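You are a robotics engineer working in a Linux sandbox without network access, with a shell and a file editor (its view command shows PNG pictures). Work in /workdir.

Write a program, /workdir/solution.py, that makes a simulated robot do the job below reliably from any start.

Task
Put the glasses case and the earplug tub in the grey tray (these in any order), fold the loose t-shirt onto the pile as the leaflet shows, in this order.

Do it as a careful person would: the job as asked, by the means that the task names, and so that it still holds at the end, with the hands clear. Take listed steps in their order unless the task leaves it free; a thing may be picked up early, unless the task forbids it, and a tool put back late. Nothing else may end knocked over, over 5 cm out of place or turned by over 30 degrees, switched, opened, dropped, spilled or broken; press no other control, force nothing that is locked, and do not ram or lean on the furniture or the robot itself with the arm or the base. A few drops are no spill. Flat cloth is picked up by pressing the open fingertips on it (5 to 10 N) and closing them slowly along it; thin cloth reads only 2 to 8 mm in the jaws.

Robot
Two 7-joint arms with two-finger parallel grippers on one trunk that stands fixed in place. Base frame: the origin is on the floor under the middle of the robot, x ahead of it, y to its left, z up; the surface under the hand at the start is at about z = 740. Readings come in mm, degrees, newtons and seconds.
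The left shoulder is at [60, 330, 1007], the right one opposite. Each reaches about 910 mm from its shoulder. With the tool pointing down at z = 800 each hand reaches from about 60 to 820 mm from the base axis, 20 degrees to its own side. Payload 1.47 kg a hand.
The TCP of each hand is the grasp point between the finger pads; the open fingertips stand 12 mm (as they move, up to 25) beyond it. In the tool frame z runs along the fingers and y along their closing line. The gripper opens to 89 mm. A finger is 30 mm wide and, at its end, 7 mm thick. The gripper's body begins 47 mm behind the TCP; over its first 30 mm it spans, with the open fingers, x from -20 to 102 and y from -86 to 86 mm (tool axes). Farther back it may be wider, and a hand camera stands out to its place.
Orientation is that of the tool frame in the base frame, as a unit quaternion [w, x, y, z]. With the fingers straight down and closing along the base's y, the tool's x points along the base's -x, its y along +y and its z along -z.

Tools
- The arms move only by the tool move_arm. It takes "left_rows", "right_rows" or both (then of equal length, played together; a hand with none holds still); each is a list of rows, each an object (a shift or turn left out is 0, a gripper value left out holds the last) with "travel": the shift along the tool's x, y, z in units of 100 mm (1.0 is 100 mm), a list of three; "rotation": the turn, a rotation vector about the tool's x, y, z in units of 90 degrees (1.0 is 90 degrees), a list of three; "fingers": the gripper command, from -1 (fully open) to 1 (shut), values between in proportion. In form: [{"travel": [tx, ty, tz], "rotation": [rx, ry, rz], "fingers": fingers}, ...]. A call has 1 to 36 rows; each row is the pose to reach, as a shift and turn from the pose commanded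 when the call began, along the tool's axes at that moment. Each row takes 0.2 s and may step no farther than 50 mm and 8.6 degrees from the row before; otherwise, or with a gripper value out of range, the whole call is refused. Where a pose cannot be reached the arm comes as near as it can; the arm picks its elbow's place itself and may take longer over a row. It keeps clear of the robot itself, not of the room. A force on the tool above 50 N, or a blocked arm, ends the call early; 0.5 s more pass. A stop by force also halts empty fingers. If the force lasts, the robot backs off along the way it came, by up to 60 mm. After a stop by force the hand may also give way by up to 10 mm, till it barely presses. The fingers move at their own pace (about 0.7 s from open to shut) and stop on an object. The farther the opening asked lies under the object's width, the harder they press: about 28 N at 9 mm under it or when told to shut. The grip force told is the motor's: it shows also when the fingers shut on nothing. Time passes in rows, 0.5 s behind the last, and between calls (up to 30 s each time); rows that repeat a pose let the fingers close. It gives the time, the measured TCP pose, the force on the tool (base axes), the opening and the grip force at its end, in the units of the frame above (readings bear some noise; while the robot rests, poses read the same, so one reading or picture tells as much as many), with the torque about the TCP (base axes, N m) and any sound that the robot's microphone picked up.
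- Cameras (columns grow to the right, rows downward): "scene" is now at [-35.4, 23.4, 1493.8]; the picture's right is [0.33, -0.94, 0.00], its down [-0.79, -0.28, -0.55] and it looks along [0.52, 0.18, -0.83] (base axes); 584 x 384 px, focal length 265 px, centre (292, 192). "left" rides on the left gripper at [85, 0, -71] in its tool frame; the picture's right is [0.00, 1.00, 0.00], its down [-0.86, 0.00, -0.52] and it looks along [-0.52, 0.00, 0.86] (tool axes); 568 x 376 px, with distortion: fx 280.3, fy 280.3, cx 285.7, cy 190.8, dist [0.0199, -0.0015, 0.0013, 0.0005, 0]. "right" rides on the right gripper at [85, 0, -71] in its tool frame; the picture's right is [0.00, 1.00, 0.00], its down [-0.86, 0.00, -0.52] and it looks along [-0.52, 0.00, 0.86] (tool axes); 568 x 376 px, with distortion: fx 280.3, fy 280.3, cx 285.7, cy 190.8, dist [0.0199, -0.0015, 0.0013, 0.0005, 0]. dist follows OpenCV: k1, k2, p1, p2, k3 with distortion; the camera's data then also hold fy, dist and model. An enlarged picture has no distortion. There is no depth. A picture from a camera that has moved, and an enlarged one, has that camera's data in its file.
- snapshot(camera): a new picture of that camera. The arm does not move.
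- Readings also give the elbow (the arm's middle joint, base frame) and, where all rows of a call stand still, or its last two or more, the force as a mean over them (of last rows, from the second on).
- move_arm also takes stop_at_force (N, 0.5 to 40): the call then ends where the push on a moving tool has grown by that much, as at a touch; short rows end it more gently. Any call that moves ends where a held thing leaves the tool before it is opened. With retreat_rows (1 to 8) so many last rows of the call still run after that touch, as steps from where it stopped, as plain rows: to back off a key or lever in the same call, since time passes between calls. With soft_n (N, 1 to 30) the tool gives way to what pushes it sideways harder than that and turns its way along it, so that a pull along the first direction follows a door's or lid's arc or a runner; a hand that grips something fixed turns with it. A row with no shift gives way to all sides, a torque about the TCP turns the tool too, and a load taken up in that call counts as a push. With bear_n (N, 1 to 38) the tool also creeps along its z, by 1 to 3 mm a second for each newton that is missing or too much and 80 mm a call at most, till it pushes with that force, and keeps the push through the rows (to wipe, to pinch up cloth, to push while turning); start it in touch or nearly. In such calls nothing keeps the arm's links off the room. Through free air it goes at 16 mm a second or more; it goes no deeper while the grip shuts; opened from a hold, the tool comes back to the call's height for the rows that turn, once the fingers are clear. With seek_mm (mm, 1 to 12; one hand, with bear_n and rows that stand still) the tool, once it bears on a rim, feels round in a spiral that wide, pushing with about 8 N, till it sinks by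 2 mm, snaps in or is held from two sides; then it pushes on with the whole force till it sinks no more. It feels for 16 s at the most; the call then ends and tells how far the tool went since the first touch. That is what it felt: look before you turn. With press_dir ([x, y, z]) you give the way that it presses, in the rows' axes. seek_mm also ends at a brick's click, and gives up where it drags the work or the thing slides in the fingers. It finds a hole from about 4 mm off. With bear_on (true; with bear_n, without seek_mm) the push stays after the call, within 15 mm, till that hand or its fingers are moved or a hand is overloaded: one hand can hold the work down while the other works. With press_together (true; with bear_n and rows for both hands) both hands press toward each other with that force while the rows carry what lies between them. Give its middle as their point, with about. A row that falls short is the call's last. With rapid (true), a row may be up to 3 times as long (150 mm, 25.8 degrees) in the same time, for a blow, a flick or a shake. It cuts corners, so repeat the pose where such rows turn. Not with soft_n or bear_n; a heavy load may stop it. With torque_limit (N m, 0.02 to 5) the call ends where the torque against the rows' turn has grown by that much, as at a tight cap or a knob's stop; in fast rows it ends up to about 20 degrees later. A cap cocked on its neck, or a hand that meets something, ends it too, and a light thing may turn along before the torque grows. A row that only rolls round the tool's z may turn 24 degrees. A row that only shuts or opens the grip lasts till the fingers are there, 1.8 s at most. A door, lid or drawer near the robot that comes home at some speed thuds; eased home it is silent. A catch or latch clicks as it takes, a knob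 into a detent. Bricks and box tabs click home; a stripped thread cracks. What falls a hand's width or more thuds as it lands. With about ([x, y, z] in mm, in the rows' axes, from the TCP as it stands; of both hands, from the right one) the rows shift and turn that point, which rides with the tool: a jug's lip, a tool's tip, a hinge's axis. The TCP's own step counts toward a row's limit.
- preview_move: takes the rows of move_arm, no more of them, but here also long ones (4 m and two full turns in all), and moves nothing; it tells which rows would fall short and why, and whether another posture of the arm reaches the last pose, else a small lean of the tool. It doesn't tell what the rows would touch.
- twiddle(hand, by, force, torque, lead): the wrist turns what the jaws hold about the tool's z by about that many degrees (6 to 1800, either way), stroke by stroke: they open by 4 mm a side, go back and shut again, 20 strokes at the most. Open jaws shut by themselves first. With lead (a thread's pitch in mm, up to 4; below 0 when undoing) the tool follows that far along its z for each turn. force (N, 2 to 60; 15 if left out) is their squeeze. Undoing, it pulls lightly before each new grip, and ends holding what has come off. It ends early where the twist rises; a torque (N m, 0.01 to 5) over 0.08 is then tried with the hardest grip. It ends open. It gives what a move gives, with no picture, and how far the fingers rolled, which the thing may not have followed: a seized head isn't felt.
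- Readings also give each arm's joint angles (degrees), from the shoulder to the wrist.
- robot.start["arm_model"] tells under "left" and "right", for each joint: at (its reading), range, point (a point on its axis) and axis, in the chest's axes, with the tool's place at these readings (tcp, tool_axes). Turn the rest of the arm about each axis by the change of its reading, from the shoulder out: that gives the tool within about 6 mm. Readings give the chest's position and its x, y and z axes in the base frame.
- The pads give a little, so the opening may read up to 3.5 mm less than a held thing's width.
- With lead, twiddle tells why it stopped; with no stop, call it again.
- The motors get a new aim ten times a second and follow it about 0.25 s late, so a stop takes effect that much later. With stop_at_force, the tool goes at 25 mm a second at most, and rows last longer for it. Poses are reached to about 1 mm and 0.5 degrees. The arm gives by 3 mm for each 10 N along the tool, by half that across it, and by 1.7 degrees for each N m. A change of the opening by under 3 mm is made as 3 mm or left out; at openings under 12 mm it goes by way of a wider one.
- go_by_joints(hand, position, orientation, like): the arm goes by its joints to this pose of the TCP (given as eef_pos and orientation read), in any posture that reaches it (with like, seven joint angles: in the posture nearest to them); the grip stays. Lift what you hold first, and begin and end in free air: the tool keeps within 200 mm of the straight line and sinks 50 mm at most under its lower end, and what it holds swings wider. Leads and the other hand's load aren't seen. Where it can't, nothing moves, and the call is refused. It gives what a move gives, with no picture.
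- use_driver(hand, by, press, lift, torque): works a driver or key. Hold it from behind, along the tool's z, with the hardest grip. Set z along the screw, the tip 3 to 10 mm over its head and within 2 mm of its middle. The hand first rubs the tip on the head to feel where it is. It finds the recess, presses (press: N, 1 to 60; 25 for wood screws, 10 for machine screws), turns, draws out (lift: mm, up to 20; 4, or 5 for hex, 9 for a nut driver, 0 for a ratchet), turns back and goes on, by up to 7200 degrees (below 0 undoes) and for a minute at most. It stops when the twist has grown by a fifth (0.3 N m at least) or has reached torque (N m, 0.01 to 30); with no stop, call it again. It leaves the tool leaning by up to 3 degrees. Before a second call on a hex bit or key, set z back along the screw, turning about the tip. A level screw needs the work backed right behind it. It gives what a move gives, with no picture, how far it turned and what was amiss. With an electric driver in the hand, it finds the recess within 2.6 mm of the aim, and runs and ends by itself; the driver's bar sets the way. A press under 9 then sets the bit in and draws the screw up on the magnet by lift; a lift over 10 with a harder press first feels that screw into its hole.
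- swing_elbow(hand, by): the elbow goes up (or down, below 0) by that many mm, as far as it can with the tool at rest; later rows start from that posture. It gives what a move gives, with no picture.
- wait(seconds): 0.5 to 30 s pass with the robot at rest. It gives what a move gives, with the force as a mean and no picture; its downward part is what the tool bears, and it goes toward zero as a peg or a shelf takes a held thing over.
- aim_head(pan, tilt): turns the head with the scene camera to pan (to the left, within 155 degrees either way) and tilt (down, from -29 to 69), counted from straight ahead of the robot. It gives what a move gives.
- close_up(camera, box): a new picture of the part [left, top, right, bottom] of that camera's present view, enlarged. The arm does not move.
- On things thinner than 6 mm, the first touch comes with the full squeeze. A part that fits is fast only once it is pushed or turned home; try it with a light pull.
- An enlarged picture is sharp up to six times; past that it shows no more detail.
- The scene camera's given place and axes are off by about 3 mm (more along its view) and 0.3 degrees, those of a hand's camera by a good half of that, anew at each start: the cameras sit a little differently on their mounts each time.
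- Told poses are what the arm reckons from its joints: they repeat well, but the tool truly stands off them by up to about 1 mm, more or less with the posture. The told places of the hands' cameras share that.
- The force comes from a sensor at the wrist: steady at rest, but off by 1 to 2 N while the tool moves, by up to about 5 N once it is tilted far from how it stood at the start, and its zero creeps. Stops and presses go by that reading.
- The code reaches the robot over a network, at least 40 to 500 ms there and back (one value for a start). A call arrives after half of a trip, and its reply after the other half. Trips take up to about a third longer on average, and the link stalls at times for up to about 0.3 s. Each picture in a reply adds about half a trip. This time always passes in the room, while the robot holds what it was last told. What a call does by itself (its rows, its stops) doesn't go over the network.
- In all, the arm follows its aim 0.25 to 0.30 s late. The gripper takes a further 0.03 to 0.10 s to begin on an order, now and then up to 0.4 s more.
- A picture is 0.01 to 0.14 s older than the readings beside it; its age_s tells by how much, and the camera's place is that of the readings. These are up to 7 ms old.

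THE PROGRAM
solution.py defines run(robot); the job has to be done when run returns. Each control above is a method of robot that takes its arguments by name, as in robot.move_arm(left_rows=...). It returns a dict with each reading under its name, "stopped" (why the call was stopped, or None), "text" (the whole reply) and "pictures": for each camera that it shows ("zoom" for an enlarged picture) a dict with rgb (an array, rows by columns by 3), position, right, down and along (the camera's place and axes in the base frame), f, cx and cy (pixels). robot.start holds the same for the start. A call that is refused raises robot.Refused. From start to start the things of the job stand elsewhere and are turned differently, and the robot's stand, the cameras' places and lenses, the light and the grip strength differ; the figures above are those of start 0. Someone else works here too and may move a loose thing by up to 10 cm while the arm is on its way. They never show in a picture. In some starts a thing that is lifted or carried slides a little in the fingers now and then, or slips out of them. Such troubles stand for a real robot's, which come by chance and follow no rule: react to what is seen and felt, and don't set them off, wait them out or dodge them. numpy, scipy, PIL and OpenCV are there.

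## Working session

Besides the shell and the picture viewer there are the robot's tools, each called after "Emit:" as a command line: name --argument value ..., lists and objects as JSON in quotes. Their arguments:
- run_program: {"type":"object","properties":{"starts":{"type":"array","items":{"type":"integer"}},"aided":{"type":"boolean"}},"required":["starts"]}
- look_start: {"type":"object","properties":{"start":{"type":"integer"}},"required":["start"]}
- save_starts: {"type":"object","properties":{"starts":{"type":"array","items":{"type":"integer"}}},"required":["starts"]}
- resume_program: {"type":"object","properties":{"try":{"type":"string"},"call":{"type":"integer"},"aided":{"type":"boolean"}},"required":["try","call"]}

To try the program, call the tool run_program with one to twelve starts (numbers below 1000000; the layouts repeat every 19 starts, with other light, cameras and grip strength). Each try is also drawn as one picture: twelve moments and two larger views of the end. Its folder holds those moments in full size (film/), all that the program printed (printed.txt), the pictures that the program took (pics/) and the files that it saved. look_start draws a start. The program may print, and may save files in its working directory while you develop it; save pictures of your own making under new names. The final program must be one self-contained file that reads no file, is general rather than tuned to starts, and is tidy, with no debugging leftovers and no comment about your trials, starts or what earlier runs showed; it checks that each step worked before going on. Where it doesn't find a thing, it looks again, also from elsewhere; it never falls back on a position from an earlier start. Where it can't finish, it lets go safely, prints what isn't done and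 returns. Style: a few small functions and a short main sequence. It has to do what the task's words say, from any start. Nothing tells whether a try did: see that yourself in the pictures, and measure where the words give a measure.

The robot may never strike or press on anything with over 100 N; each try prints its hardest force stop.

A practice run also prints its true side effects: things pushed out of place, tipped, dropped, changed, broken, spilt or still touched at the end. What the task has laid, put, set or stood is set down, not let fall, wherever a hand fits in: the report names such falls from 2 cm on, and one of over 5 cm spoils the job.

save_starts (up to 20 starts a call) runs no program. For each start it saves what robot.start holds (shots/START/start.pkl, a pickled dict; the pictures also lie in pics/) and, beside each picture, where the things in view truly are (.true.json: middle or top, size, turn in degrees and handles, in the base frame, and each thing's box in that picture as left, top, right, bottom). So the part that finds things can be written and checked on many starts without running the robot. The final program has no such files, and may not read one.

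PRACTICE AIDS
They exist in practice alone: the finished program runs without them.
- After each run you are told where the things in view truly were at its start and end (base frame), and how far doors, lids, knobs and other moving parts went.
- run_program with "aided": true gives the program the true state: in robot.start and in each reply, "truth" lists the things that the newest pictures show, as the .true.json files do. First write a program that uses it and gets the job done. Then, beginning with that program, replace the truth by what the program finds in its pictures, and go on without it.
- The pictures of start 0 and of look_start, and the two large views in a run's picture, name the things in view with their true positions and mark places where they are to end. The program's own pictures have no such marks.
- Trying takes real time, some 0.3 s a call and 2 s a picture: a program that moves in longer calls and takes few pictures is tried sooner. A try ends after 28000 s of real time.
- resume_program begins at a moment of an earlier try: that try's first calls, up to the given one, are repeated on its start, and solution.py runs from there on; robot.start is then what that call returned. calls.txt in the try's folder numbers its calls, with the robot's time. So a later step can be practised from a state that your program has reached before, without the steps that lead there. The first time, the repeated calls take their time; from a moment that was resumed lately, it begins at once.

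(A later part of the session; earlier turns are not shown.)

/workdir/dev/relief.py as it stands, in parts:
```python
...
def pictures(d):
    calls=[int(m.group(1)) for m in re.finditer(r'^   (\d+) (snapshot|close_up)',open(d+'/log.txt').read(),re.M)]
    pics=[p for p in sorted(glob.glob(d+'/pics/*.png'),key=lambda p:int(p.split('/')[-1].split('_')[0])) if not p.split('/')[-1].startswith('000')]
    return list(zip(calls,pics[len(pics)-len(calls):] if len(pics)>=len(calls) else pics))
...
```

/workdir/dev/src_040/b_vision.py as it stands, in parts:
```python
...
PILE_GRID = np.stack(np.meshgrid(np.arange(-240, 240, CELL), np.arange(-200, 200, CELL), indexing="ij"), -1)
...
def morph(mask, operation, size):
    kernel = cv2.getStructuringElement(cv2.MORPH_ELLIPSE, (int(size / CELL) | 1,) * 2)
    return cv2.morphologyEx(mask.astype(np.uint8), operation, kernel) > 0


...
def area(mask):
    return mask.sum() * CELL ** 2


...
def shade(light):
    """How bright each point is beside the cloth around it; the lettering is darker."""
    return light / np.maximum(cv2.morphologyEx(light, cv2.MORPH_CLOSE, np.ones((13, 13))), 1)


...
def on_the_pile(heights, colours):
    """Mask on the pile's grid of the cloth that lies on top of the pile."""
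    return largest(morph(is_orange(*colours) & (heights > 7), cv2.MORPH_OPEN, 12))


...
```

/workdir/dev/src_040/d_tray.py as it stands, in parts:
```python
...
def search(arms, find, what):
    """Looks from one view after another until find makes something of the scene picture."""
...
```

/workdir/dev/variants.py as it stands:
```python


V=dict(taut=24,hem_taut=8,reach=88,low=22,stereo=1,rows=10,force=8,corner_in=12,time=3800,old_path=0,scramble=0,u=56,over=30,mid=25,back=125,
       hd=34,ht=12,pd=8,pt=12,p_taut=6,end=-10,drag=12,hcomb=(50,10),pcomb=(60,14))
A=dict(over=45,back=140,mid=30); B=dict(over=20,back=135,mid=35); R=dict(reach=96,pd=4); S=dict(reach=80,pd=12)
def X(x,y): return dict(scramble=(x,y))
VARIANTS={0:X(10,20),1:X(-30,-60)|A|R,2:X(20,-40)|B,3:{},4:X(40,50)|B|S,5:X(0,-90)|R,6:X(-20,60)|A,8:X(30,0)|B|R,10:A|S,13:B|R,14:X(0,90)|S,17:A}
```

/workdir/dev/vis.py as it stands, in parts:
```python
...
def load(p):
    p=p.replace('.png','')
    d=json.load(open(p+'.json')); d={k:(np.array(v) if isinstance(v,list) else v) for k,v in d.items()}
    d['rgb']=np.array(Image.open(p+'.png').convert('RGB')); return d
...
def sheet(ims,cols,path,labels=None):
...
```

View /tmp/a.png

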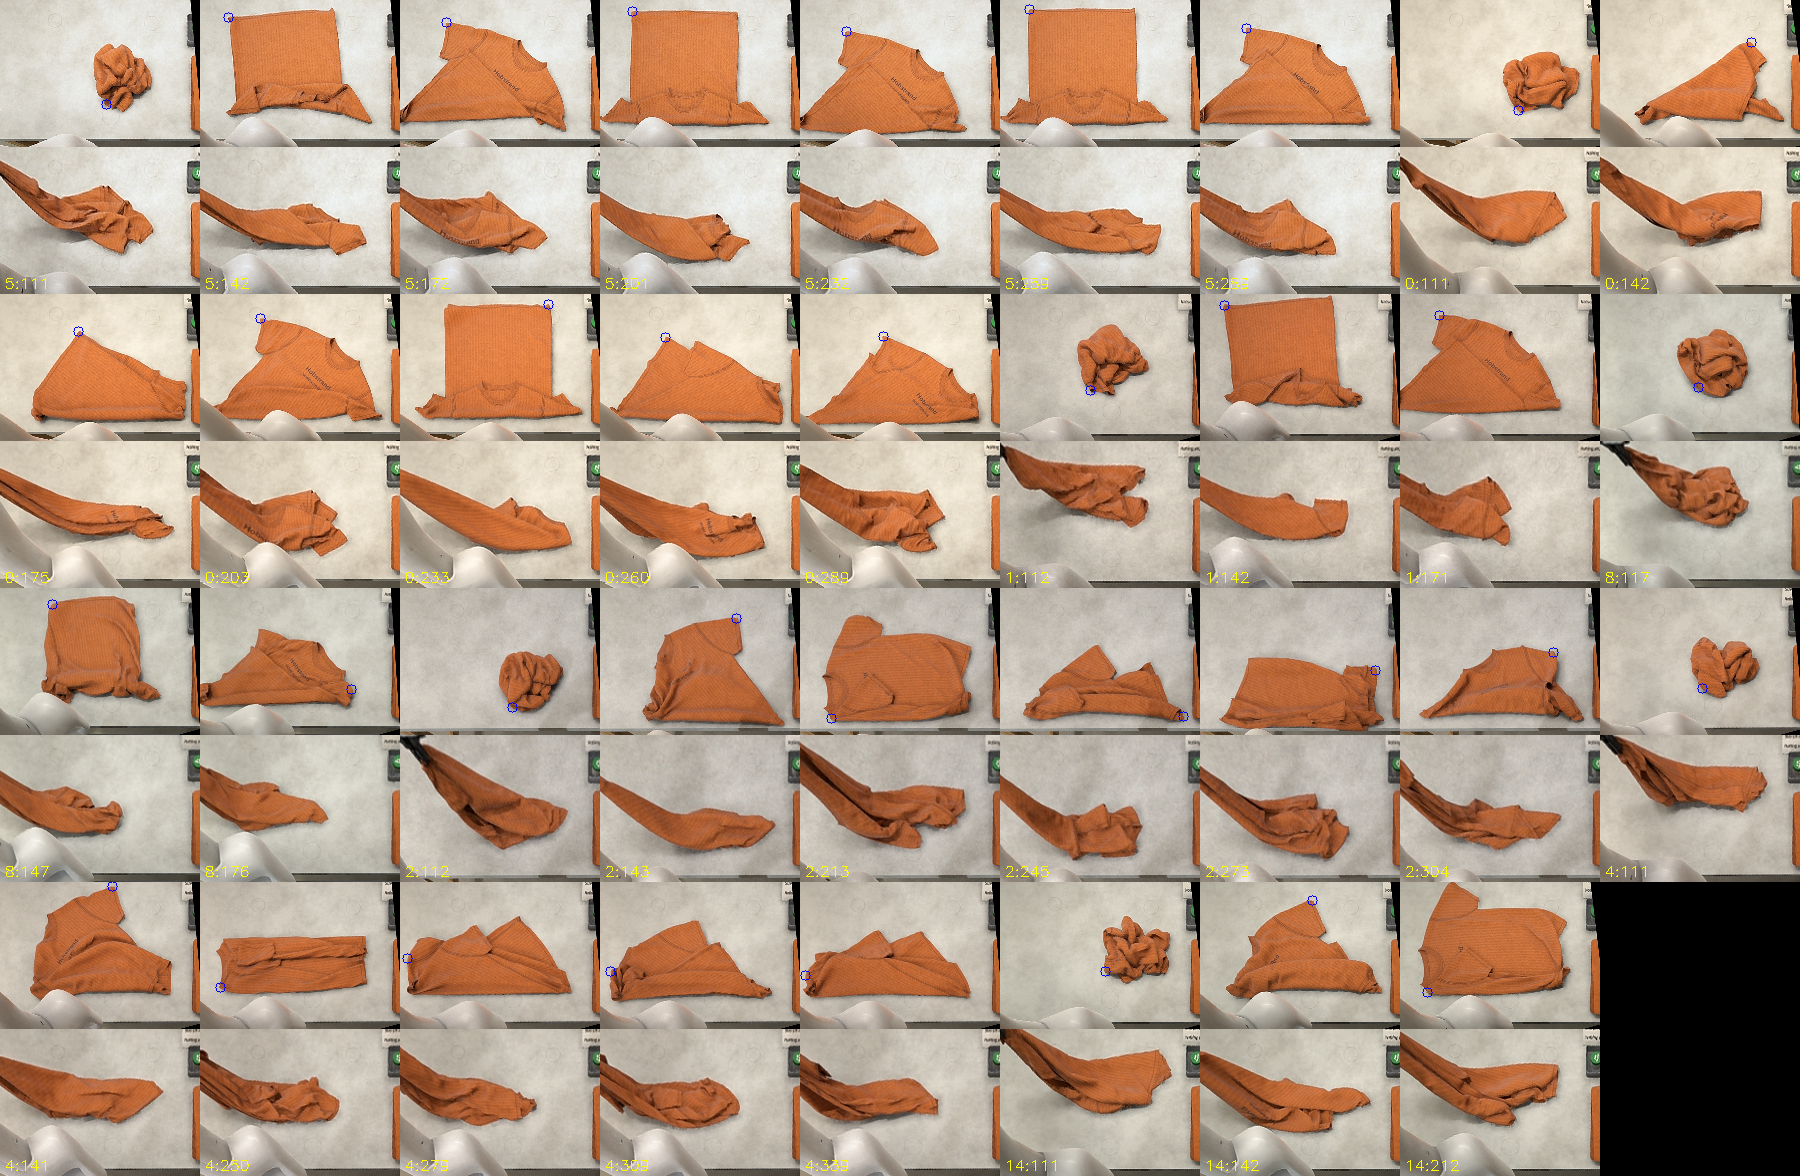

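```bash
cd /workdir; cat > dev/cache_scans.py <<'EOF'
import sys,re,glob,pickle; sys.path.insert(0,'/workdir/dev')
import numpy as np, cv2
from vis import load
from relief import pictures
from multiprocessing import Pool
src=''.join(open(f).read() for f in sorted(glob.glob('/workdir/dev/src/[a-y]_*.py')))+open('/workdir/dev/variants.py').read()
G={'_log':lambda *a:None}; exec(src,G)
def one(d):
    log=open(d+'/log.txt').read(); P=pictures(d); out=[]
    o,a=next(v['frames'][0] for v in pickle.load(open(d+'/steps.pkl','rb')).values() if v['frames']); pile=G['Frame'](np.array(o),a)
    for k,m in enumerate(re.finditer(r'stereo pile (\d+)',log)):
        at=int(m.group(1)); h,rgb=G['relief']([load(p) for c,p in P if c>at][:4],pile)
        t=re.search(r"truth (.*)",log[m.end():]); t=eval(t.group(1)) if t else None
        out.append((d.split('/')[-1]+f':{k}',h.astype(np.float32),rgb.astype(np.float32),t,(o,a)))
    return out
for r in sys.argv[1].split(','):
    with Pool(4) as p: R=sum(p.map(one,sorted(glob.glob(f'/workdir/runs/{r}_start*'),key=lambda d:int(d.split('start')[-1]))),[])
    pickle.dump(R,open(f'/tmp/scans_{r}.pkl','wb')); print(r,len(R))
EOF
nproc; time python3 dev/cache_scans.py 039,040
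cat > dev/t_stand.py <<'EOF'
import sys,glob,pickle,numpy as np,cv2
src=''.join(open(f).read() for f in sorted(glob.glob('/workdir/dev/src/[a-y]_*.py')))+open('/workdir/dev/variants.py').read()
G={'_log':lambda *a:None}; exec(src,G); globals().update({k:v for k,v in G.items() if k!='__name__'})
for r in sys.argv[1].split(','):
  for name,h,rgb,t,(o,a) in pickle.load(open(f'/tmp/scans_{r}.pkl','rb')):
    top=on_the_pile(h,rgb)
    if area(top)<50000: continue
    core=morph(top,cv2.MORPH_ERODE,12); x,y=PILE_GRID[top].T
    op=[cv2.morphologyEx(h,cv2.MORPH_OPEN,cv2.getStructuringElement(cv2.MORPH_ELLIPSE,(k,k)))[core].max() for k in (1,7,11)]
    ink=(shade(rgb[0])<0.8)&morph(top,cv2.MORPH_ERODE,40)&(PILE_GRID[...,0]<50); c=np.median(PILE_GRID[ink],0) if ink.any() else np.zeros(2)
    neck=np.all(np.abs(PILE_GRID-c-(135,0))<(15,35),axis=-1)
    mid=x[np.abs(y-c[1])<20].max() 
    print(name.ljust(16),'true top %3d'%(t['top_z']-779),'est',np.round(op),'median %d'%np.median(h[top]),'| neck true x %d z %d'%(t['neck'][0]-o[0],t['neck'][2]-779),'est neck h %d'%np.median(h[neck]),'far %d mid %d print %d'%(x.max(),mid,c[0]))
EOF
python3 dev/t_stand.py 039,040
```

```text
2
039 68
040 35
039_start0:0     true top  44 est [40. 40. 38.] median 24 | neck true x 149 z 9 est neck h 6 far 160 mid 112 print -18
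039_start0:1     true top  38 est [32. 32. 32.] median 22 | neck true x 149 z 9 est neck h 4 far 164 mid 110 print -18
039_start0:2     true top  33 est [30. 30. 30.] median 22 | neck true x 150 z 8 est neck h 4 far 164 mid 110 print -18
039_start0:3     true top  33 est [30. 30. 28.] median 22 | neck true x 150 z 8 est neck h 4 far 164 mid 108 print -18
039_start0:4     true top  71 est [30. 30. 30.] median 22 | neck true x 11 z 8 est neck h 6 far 164 mid 112 print -17
039_start1:0     true top  54 est [48. 44. 38.] median 24 | neck true x 151 z 25 est neck h 12 far 176 mid 164 print -6
039_start1:1     true top  34 est [42. 36. 34.] median 24 | neck true x 163 z 6 est neck h 10 far 180 mid 166 print -6
039_start1:2     true top  33 est [36. 36. 34.] median 22 | neck true x 164 z 6 est neck h 10 far 176 mid 168 print -6
039_start1:3     true top  34 est [36. 36. 34.] median 22 | neck true x 164 z 6 est neck h 12 far 174 mid 168 print -6
039_start1:4     true top  68 est [38. 34. 34.] median 22 | neck true x 80 z -30 est neck h 12 far 176 mid 168 print -6
039_start2:0     true top  50 est [40. 38. 34.] median 24 | neck true x 154 z 8 est neck h 12 far 172 mid 138 print -22
039_start2:1     true top  44 est [42. 36. 36.] median 26 | neck true x 152 z 5 est neck h 12 far 170 mid 158 print -30
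039_start2:2     true top  44 est [64. 40. 34.] median 24 | neck true x 152 z 5 est neck h 12 far 172 mid 142 print -30
039_start2:3     true top  36 est [40. 32. 28.] median 22 | neck true x 152 z 5 est neck h 12 far 168 mid 140 print -30
039_start2:4     true top  77 est [32. 30. 30.] median 22 | neck true x 42 z 1 est neck h 12 far 170 mid 140 print -30
039_start3:0     true top  38 est [40. 40. 40.] median 24 | neck true x 140 z 15 est neck h 18 far 154 mid 144 print -24
039_start3:1     true top  33 est [32. 32. 30.] median 24 | neck true x 140 z 15 est neck h 20 far 154 mid 144 print -26
039_start3:2     true top  33 est [32. 30. 30.] median 22 | neck true x 140 z 15 est neck h 20 far 154 mid 146 print -26
039_start3:3     true top  33 est [34. 32. 32.] median 24 | neck true x 140 z 15 est neck h 20 far 154 mid 144 print -26
039_start3:4     true top  74 est [34. 32. 32.] median 24 | neck true x 44 z 13 est neck h 20 far 154 mid 144 print -26
039_start4:0     true top  41 est [44. 36. 34.] median 22 | neck true x 150 z 9 est neck h 14 far 160 mid 142 print -22
039_start4:1     true top  39 est [46. 36. 34.] median 20 | neck true x 150 z 8 est neck h 12 far 160 mid 140 print -22
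039_start4:2     true top  39 est [54. 38. 32.] median 20 | neck true x 151 z 8 est neck h 12 far 162 mid 142 print -22
039_start4:3     true top  37 est [32. 32. 30.] median 20 | neck true x 149 z 8 est neck h 12 far 164 mid 140 print -26
039_start4:4     true top  57 est [58. 36. 28.] median 20 | neck true x 134 z 13 est neck h 12 far 164 mid 140 print -26
039_start5:0     true top  40 est [42. 40. 38.] median 26 | neck true x 145 z 10 est neck h 22 far 160 mid 146 print -20
039_start5:1     true top  36 est [36. 34. 34.] median 24 | neck true x 145 z 10 est neck h 22 far 164 mid 146 print -24
039_start5:2     true top  36 est [38. 34. 34.] median 26 | neck true x 145 z 10 est neck h 22 far 162 mid 146 print -24
039_start5:3     true top  33 est [34. 34. 32.] median 24 | neck true x 145 z 10 est neck h 22 far 162 mid 146 print -24
039_start5:4     true top  74 est [32. 32. 30.] median 24 | neck true x 109 z 29 est neck h 20 far 164 mid 146 print -24
039_start6:0     true top  38 est [40. 38. 38.] median 22 | neck true x 160 z 9 est neck h 10 far 168 mid 158 print -8
039_start6:1     true top  34 est [40. 40. 38.] median 24 | neck true x 160 z 9 est neck h 12 far 168 mid 158 print -10
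039_start6:2     true top  33 est [38. 36. 34.] median 22 | neck true x 160 z 9 est neck h 12 far 166 mid 158 print -10
039_start6:3     true top  33 est [36. 34. 32.] median 22 | neck true x 160 z 9 est neck h 12 far 168 mid 160 print -8
039_start6:4     true top  73 est [40. 34. 34.] median 24 | neck true x -8 z 5 est neck h 14 far 170 mid 160 print -9
039_start8:0     true top  42 est [40. 40. 40.] median 22 | neck true x 156 z 2 est neck h 12 far 162 mid 148 print -14
039_start8:1     true top  36 est [32. 32. 32.] median 20 | neck true x 156 z 2 est neck h 10 far 160 mid 138 print -16
039_start8:2     true top  36 est [34. 32. 32.] median 22 | neck true x 156 z 2 est neck h 10 far 160 mid 148 print -16
039_start8:3     true top  40 est [32. 30. 30.] median 22 | neck true x 155 z 2 est neck h 10 far 162 mid 140 print -18
039_start8:4     true top  68 est [32. 32. 30.] median 20 | neck true x 100 z 26 est neck h 10 far 162 mid 142 print -18
039_start8:5     true top  41 est [40. 40. 38.] median 26 | neck true x 152 z 7 est neck h 10 far 170 mid 148 print -10
039_start8:6     true top  37 est [32. 32. 32.] median 24 | neck true x 151 z 6 est neck h 6 far 166 mid 140 print -10
039_start8:7     true top  37 est [34. 32. 32.] median 24 | neck true x 151 z 6 est neck h 8 far 166 mid 142 print -10
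039_start8:8     true top  40 est [38. 36. 34.] median 24 | neck true x 153 z 6 est neck h 8 far 170 mid 138 print -6
039_start10:0    true top  43 est [70. 62. 42.] median 28 | neck true x 148 z 4 est neck h 6 far 160 mid 112 print -20
039_start10:1    true top  45 est [76. 60. 36.] median 24 | neck true x 140 z 5 est neck h 16 far 152 mid 114 print -44
039_start10:2    true top  40 est [70. 36. 36.] median 26 | neck true x 139 z 5 est neck h 20 far 154 mid 146 print -44
039_start10:3    true top  35 est [38. 32. 32.] median 22 | neck true x 141 z 5 est neck h 12 far 160 mid 114 print -36
039_start10:4    true top  72 est [62. 48. 32.] median 22 | neck true x 24 z 1 est neck h 14 far 160 mid 114 print -36
039_start13:0    true top  44 est [64. 50. 46.] median 24 | neck true x 156 z 16 est neck h 18 far 170 mid 148 print -18
039_start13:1    true top  38 est [48. 36. 34.] median 24 | neck true x 155 z 14 est neck h 18 far 172 mid 148 print -20
039_start13:2    true top  33 est [40. 38. 36.] median 24 | neck true x 156 z 15 est neck h 18 far 166 mid 150 print -18
039_start13:3    true top  32 est [62. 48. 34.] median 20 | neck true x 156 z 15 est neck h 18 far 164 mid 150 print -20
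039_start13:4    true top  74 est [56. 42. 30.] median 22 | neck true x 51 z 2 est neck h 18 far 166 mid 152 print -20
039_start14:0    true top  44 est [46. 44. 44.] median 26 | neck true x 138 z 16 est neck h 12 far 160 mid 150 print -30
039_start14:1    true top  34 est [34. 34. 32.] median 22 | neck true x 138 z 16 est neck h 12 far 158 mid 152 print -30
039_start14:2    true top  33 est [36. 34. 34.] median 24 | neck true x 138 z 16 est neck h 12 far 158 mid 148 print -30
039_start14:3    true top  33 est [34. 34. 32.] median 24 | neck true x 138 z 16 est neck h 12 far 158 mid 152 print -30
039_start14:4    true top  71 est [34. 34. 32.] median 24 | neck true x 111 z 6 est neck h 12 far 160 mid 154 print -30
039_start17:1    true top  44 est [68. 58. 40.] median 28 | neck true x 147 z 15 est neck h 20 far 164 mid 146 print -24
039_start17:2    true top  40 est [40. 38. 36.] median 28 | neck true x 142 z 15 est neck h 20 far 156 mid 152 print -34
039_start17:3    true top  40 est [40. 38. 36.] median 28 | neck true x 142 z 15 est neck h 20 far 156 mid 152 print -34
039_start17:4    true top  39 est [38. 38. 36.] median 26 | neck true x 143 z 15 est neck h 18 far 156 mid 152 print -34
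040_start1:0     true top  50 est [54. 52. 50.] median 28 | neck true x 167 z 2 est neck h 6 far 180 mid 140 print 12
040_start1:1     true top  39 est [42. 42. 42.] median 26 | neck true x 167 z 2 est neck h 6 far 180 mid 136 print 12
040_start1:2     true top  37 est [38. 38. 38.] median 26 | neck true x 167 z 2 est neck h 4 far 180 mid 132 print 12
040_start2:1     true top  41 est [38. 36. 34.] median 22 | neck true x 165 z 8 est neck h 8 far 174 mid 162 print -4
040_start2:2     true top  36 est [34. 32. 32.] median 22 | neck true x 165 z 6 est neck h 10 far 174 mid 158 print -4
040_start2:3     true top  37 est [36. 36. 30.] median 20 | neck true x 165 z 6 est neck h 10 far 174 mid 160 print -4
040_start3:0     true top  48 est [40. 40. 38.] median 28 | neck true x 165 z 16 est neck h 14 far 176 mid 166 print 26
040_start3:1     true top  37 est [36. 36. 34.] median 26 | neck true x 173 z 2 est neck h 8 far 194 mid 162 print 26
040_start3:2     true top  37 est [38. 36. 36.] median 26 | neck true x 173 z 2 est neck h 8 far 192 mid 164 print 26
040_start3:3     true top  70 est [36. 36. 34.] median 26 | neck true x 25 z 10 est neck h 8 far 192 mid 162 print 26
040_start6:0     true top  39 est [42. 40. 38.] median 26 | neck true x 153 z 5 est neck h 16 far 176 mid 160 print -8
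040_start6:1     true top  39 est [38. 36. 34.] median 26 | neck true x 153 z 5 est neck h 16 far 176 mid 150 print -8
040_start6:2     true top  34 est [38. 38. 34.] median 26 | neck true x 153 z 4 est neck h 16 far 170 mid 150 print -6
040_start8:0     true top  43 est [42. 42. 40.] median 28 | neck true x 159 z 2 est neck h 8 far 180 mid 152 print 0
040_start8:1     true top  37 est [34. 34. 34.] median 24 | neck true x 159 z 2 est neck h 6 far 174 mid 132 print 0
040_start8:2     true top  40 est [36. 36. 34.] median 24 | neck true x 159 z 2 est neck h 6 far 176 mid 132 print 0
040_start10:0    true top  43 est [46. 46. 44.] median 26 | neck true x 144 z 7 est neck h 14 far 166 mid 144 print -12
040_start10:1    true top  40 est [38. 36. 36.] median 24 | neck true x 144 z 7 est neck h 14 far 172 mid 144 print -12
040_start10:2    true top  40 est [36. 34. 34.] median 24 | neck true x 144 z 7 est neck h 10 far 164 mid 138 print -12
040_start10:3    true top  57 est [36. 34. 34.] median 24 | neck true x 20 z -5 est neck h 14 far 166 mid 148 print -12
040_start10:4    true top  42 est [42. 42. 40.] median 26 | neck true x 146 z 11 est neck h -18 far 172 mid 144 print 22
040_start10:5    true top  40 est [36. 36. 36.] median 22 | neck true x 146 z 9 est neck h -28 far 170 mid 146 print 32
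040_start10:6    true top  39 est [38. 36. 36.] median 24 | neck true x 146 z 7 est neck h -30 far 170 mid 148 print 38
040_start13:0    true top  41 est [46. 44. 42.] median 26 | neck true x 167 z 2 est neck h 10 far 172 mid 156 print -8
040_start13:1    true top  36 est [46. 36. 34.] median 24 | neck true x 167 z 2 est neck h 12 far 170 mid 156 print -10
040_start13:2    true top  36 est [48. 40. 38.] median 24 | neck true x 166 z 2 est neck h 10 far 172 mid 142 print -10
040_start14:1    true top  49 est [48. 46. 46.] median 28 | neck true x 112 z 31 est neck h 24 far 160 mid 150 print 0
040_start14:2    true top  42 est [40. 40. 38.] median 28 | neck true x 112 z 30 est neck h 24 far 160 mid 150 print 0
040_start14:3    true top  50 est [48. 44. 38.] median 28 | neck true x 114 z 30 est neck h 24 far 162 mid 152 print 0
040_start17:0    true top  48 est [46. 44. 44.] median 30 | neck true x 146 z 9 est neck h 22 far 172 mid 150 print 0
040_start17:1    true top  43 est [78. 48. 38.] median 30 | neck true x 146 z 6 est neck h 22 far 172 mid 150 print 0
040_start17:2    true top  42 est [78. 38. 38.] median 26 | neck true x 146 z 5 est neck h 20 far 172 mid 150 print -2
real	1m43.120s
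user	3m6.804s
sys	0m3.229s
```

```bash
cd /workdir; python3 dev/cache_scans.py 037,038; cat > dev/t_neck.py <<'EOF'
import sys,glob,pickle,numpy as np,cv2
src=''.join(open(f).read() for f in sorted(glob.glob('/workdir/dev/src/[a-y]_*.py')))+open('/workdir/dev/variants.py').read()
G={'_log':lambda *a:None}; exec(src,G); globals().update({k:v for k,v in G.items() if k!='__name__'})
for r in sys.argv[1].split(','):
  for name,h,rgb,t,(o,a) in pickle.load(open(f'/tmp/scans_{r}.pkl','rb')):
    top=on_the_pile(h,rgb)
    if area(top)<50000 or t is None or t['top_z']>779+66 or name[-1] in '34': continue
    x,y=PILE_GRID[top].T; lv=np.median(h[top])
    ink=(shade(rgb[0])<0.8)&morph(top,cv2.MORPH_ERODE,40)&(PILE_GRID[...,0]<50)
    if area(ink)<1200: continue
    c=np.median(PILE_GRID[ink],0)
    prof=[np.median(h[np.all(np.abs(PILE_GRID-c-(v,0))<(6,30),axis=-1)])-lv for v in range(80,181,10)]
    print(name.ljust(14),'neck-print %3d z %2d'%(t['neck'][0]-o[0]-c[0],t['neck'][2]-779),'level %d'%lv,' '.join('%3d'%p for p in prof),'far-print %d len %d'%(x.max()-c[0],np.ptp(x)+6))
EOF
python3 dev/t_neck.py 037,038,039,040 | awk 'NR>0' | grep -v "039.*:[12678] "; head -c 900 runs/040_start1/calls.txt
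```

```text
037 12
038 12
037_start1:0   neck-print 116 z 24 level 26  -8  -8  -8  -8   0   0  -8 -14 -20 -22 -28 far-print 180 len 332
037_start2:0   neck-print 170 z  9 level 26  -4  -6  -8 -12 -12 -14 -16 -20 -20 -20 -24 far-print 198 len 356
037_start3:0   neck-print 167 z 20 level 24   2   2   0  -6  -8  -6  -6  -4  -6  -6 -12 far-print 196 len 342
037_start4:0   neck-print 164 z 16 level 24  -4  -2   0   0   2  -2  -6  -6 -10 -14 -20 far-print 184 len 334
037_start5:0   neck-print 136 z 33 level 18  -2  -2  -4  -4  -2  -2  -2  -2  -2  -6  -8 far-print 256 len 372
037_start6:0   neck-print 172 z  6 level 26  -4  -6 -10 -12 -14 -16 -18 -18 -18 -20 -26 far-print 186 len 338
037_start8:0   neck-print 167 z  9 level 22  -4  -8 -12 -14 -16 -14 -14 -14 -14 -14 -22 far-print 186 len 340
037_start10:0  neck-print  46 z 10 level 18   4   6   6  -2  -8 -10 -10 -10 -10 -12 -16 far-print 226 len 388
037_start13:0  neck-print  27 z  3 level 22 -12 -16 -18 -18 -18 -18 -14 -12 -10 -10 -12 far-print 200 len 346
037_start14:0  neck-print 164 z  7 level 30 -14 -14 -12 -12 -14 -18 -20 -20 -22 -26 -34 far-print 200 len 352
038_start0:0   neck-print 165 z 18 level 22  -6  -6  -4  -2  -4  -6  -8  -8  -8 -10 -16 far-print 182 len 346
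038_start1:0   neck-print 162 z  8 level 24   0   0  -2  -4   0  -4  -6  -8 -20 -36 -38 far-print 178 len 344
038_start2:0   neck-print 120 z 36 level 24   0   0   0   2   4  -4  -6 -10 -18  -4  -6 far-print 174 len 330
038_start3:0   neck-print 171 z 14 level 24   0   0  -2  -6 -10 -10 -10 -10 -10 -26 -42 far-print 188 len 352
038_start4:0   neck-print 166 z  8 level 22  -4  -4  -8  -8 -12 -12 -14 -14 -14 -16  22 far-print 182 len 338
038_start6:0   neck-print 165 z  6 level 26   0   0   0  -4  -8 -12 -14 -16 -20 -22 -26 far-print 184 len 352
038_start13:0  neck-print 151 z 23 level 28  -4  -6  -6  -6  -6  -4  -4 -14 -24 -32 -40 far-print 174 len 348
038_start17:0  neck-print 165 z 18 level 28   0   0  -2  -2  -4  -8 -10 -10  -8 -10 -14 far-print 190 len 350
039_start0:0   neck-print 167 z  9 level 24  -4  -4  -6 -10 -14 -18 -20 -20 -22 -36 -44 far-print 178 len 336
039_start1:0   neck-print 157 z 25 level 24  -2  -4  -4  -6 -10 -10 -14 -14  -2  -6 -16 far-print 182 len 348
039_start2:0   neck-print 176 z  8 level 24   2   0  -2  -4  -8 -12 -12 -14 -16 -32 -46 far-print 194 len 346
039_start3:0   neck-print 164 z 15 level 24   6   4   2  -2  -4  -6  -6  -8 -14 -22 -42 far-print 178 len 336
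039_start4:0   neck-print 172 z  9 level 22   2   2   0  -4  -6  -8 -10 -12 -14 -26 -36 far-print 182 len 340
039_start5:0   neck-print 165 z 10 level 26   4   4   2  -4  -6  -4  -2  -2  -8 -22 -38 far-print 180 len 338
039_start6:0   neck-print 168 z  9 level 22  -2  -2  -2  -4  -6 -10 -14 -14 -12 -12 -16 far-print 176 len 340
039_start8:0   neck-print 170 z  2 level 22   0  -2  -4  -6  -8 -10 -12 -12 -14 -22 -24 far-print 176 len 336
039_start8:5   neck-print 162 z  7 level 26  -6  -6 -10 -12 -16 -18 -18 -16 -20 -44 -44 far-print 180 len 348
039_start10:0  neck-print 168 z  4 level 28   2  -2  -8 -12 -18 -20 -24 -24 -26 -38 -46 far-print 180 len 340
039_start13:0  neck-print 174 z 16 level 24  -2  -4  -6  -6  -4  -4  -8 -10 -12 -20 -24 far-print 188 len 340
039_start14:0  neck-print 168 z 16 level 26  -4  -4  -6  -8 -12 -14 -14 -14 -12 -12 -18 far-print 190 len 346
040_start1:0   neck-print 155 z  2 level 28 -10 -12 -14 -16 -18 -22 -22 -24 -26 -32 -50 far-print 168 len 362
040_start1:1   neck-print 155 z  2 level 26  -8 -10 -12 -14 -18 -20 -20 -22 -22 -28 -48 far-print 168 len 358
040_start1:2   neck-print 155 z  2 level 26 -12 -10 -14 -18 -20 -22 -22 -24 -26 -30 -48 far-print 168 len 356
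040_start2:1   neck-print 169 z  8 level 22  -4  -4  -4  -8 -12 -14 -16 -16 -16 -20 -22 far-print 178 len 344
040_start2:2   neck-print 169 z  6 level 22  -2  -2  -4  -6 -10 -12 -14 -14 -16 -20 -22 far-print 178 len 346
040_start3:0   neck-print 139 z 16 level 28  -6  -6  -8 -10 -12 -14 -18 -24 -42 -60 -64 far-print 150 len 346
040_start3:1   neck-print 147 z  2 level 26  -4  -4  -8 -10 -12 -16 -22 -28 -40 -56 -62 far-print 168 len 362
040_start3:2   neck-print 147 z  2 level 26  -4  -4  -6  -8 -12 -16 -22 -26 -40 -54 -60 far-print 166 len 362
040_start6:0   neck-print 161 z  5 level 26   0  -2  -2  -4  -4  -8 -12 -18 -34 -44 -27 far-print 184 len 358
040_start6:1   neck-print 161 z  5 level 26   2   0   0   0  -2  -8 -12 -20 -34 -40 -42 far-print 184 len 358
040_start6:2   neck-print 159 z  4 level 26   2   0   0   0  -2  -8 -12 -20 -36 -42 -42 far-print 176 len 352
040_start8:0   neck-print 159 z  2 level 28  -8  -8  -8 -10 -16 -20 -20 -22 -24 -24 -36 far-print 180 len 356
040_start8:1   neck-print 159 z  2 level 24  -6  -6  -6  -6 -12 -18 -18 -20 -22 -22 -32 far-print 174 len 348
040_start8:2   neck-print 159 z  2 level 24  -6  -6  -6  -6 -14 -18 -20 -20 -22 -24 -34 far-print 176 len 350
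040_start10:0  neck-print 156 z  7 level 26 -10  -8  -8 -10 -12 -12 -12 -16 -24 -38 -42 far-print 178 len 346
040_start10:1  neck-print 156 z  7 level 24  -6  -6  -6  -8 -12 -10  -8 -14 -20 -34 -42 far-print 184 len 354
040_start10:2  neck-print 156 z  7 level 24  -8  -8  -8  -8 -12 -12 -12 -16 -22 -38 -46 far-print 176 len 346
040_start13:0  neck-print 175 z  2 level 26  -8  -8 -10 -10 -12 -12 -16 -18 -18 -22 -24 far-print 180 len 344
040_start13:1  neck-print 177 z  2 level 24  -8  -6  -6  -8 -10  -8 -12 -14 -16 -22 -24 far-print 180 len 340
040_start13:2  neck-print 176 z  2 level 24  -6  -6  -8 -10 -12 -14 -14 -18 -18 -22 -24 far-print 182 len 342
040_start14:1  neck-print 112 z 31 level 28  -2  -4  -2   2   2  -4  -8 -14 -40 -48 -50 far-print 160 len 330
040_start14:2  neck-print 112 z 30 level 28  -2  -2  -2   0   0  -4  -8  -6  16 -48 -50 far-print 160 len 330
040_start17:0  neck-print 146 z  9 level 30   4   2  -2  -2  -2  -6 -12 -18   8 -44 -48 far-print 172 len 348
040_start17:1  neck-print 146 z  6 level 30  -2  -2  -6  -6  -4  -6 -14 -22   0 -42 -46 far-print 172 len 348
040_start17:2  neck-print 148 z  5 level 26   2   2  -2  -4   0  -2  -8 -18 -32 -40 -44 far-print 174 len 348
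1 3.6 s go_by_joints
2 7.4 s go_by_joints
3 8.3 s move_arm
4 9.2 s move_arm
5 12.3 s move_arm
6 13.6 s aim_head
7 13.7 s snapshot
8 17.2 s move_arm
9 20.1 s move_arm
10 20.2 s snapshot
11 21.3 s move_arm
12 24.2 s move_arm
13 27.3 s move_arm
14 28.5 s aim_head
15 28.6 s snapshot
16 28.9 s close_up
17 32.1 s move_arm
18 35.0 s move_arm
19 35.2 s snapshot
20 35.5 s snapshot
21 37.4 s move_arm
22 40.2 s move_arm
23 42.7 s move_arm
24 43.9 s aim_head
25 44.0 s snapshot
26 46.5 s move_arm
27 49.4 s move_arm
28 50.5 s move_arm
29 50.6 s snapshot
30 54.2 s move_arm
31 54.3 s snapshot
32 57.6 s move_arm
33 59.5 s move_arm
34 60.4 s move_arm
35 64.2 s move_arm
36 66.8 s move_arm
37 68.7 s move_arm
38 70.3 s move_arm
39 71.2 s move_arm
40 74.2 s move_arm
41 77.3 s move_arm
42 78.4 s aim_head
43 78.7 s snapshot
44 78.9 s close_up
45 82.2 s move_arm
46 85.1 s move_arm
47 85.5 s snapshot
48 85.8 s sn
```

```bash
cd /workdir; cat > dev/t_neck2.py <<'EOF'
import sys,glob,pickle,numpy as np,cv2
sys.path.insert(0,'/workdir/dev')
from vis import sheet
src=''.join(open(f).read() for f in sorted(glob.glob('/workdir/dev/src/[a-y]_*.py')))+open('/workdir/dev/variants.py').read()
G={'_log':lambda *a:None}; exec(src,G); globals().update({k:v for k,v in G.items() if k!='__name__'})
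ims=[];L=[];seen=set()
for r in sys.argv[1].split(','):
  for name,h,rgb,t,(o,a) in pickle.load(open(f'/tmp/scans_{r}.pkl','rb')):
    top=on_the_pile(h,rgb)
    if area(top)<50000 or t is None or t['top_z']>779+66 or name.split(':')[0] in seen: continue
    sh=shade(rgb[0]); ink=(sh<0.8)&morph(top,cv2.MORPH_ERODE,40)&(PILE_GRID[...,0]<50)
    if area(ink)<1200: continue
    seen.add(name.split(':')[0])
    c=np.median(PILE_GRID[ink],0); lv=np.median(h[top])
    win=np.all(np.abs(PILE_GRID-c-(112,0))<(28,45),axis=-1)
    hh=np.median(h[np.all(np.abs(PILE_GRID-c-(120,0))<(15,35),axis=-1)])-lv
    i,j=((c-PILE_GRID[0,0])/2).astype(int); crop=np.moveaxis(rgb,0,-1)[i+20:i+105,max(j-70,0):j+70][::-1,::-1]
    ims.append(cv2.resize(crop.clip(0,255).astype(np.uint8),None,fx=1.5,fy=1.5)); L.append('%s z%d d%d h%d'%(name.replace('start','')[1:],t['neck'][2]-779,100*np.percentile(sh[win],8),hh))
sheet(ims,8,'/tmp/a.png',L)
EOF
python3 dev/t_neck2.py 037,038,039,040
```

```text
(no output)
```

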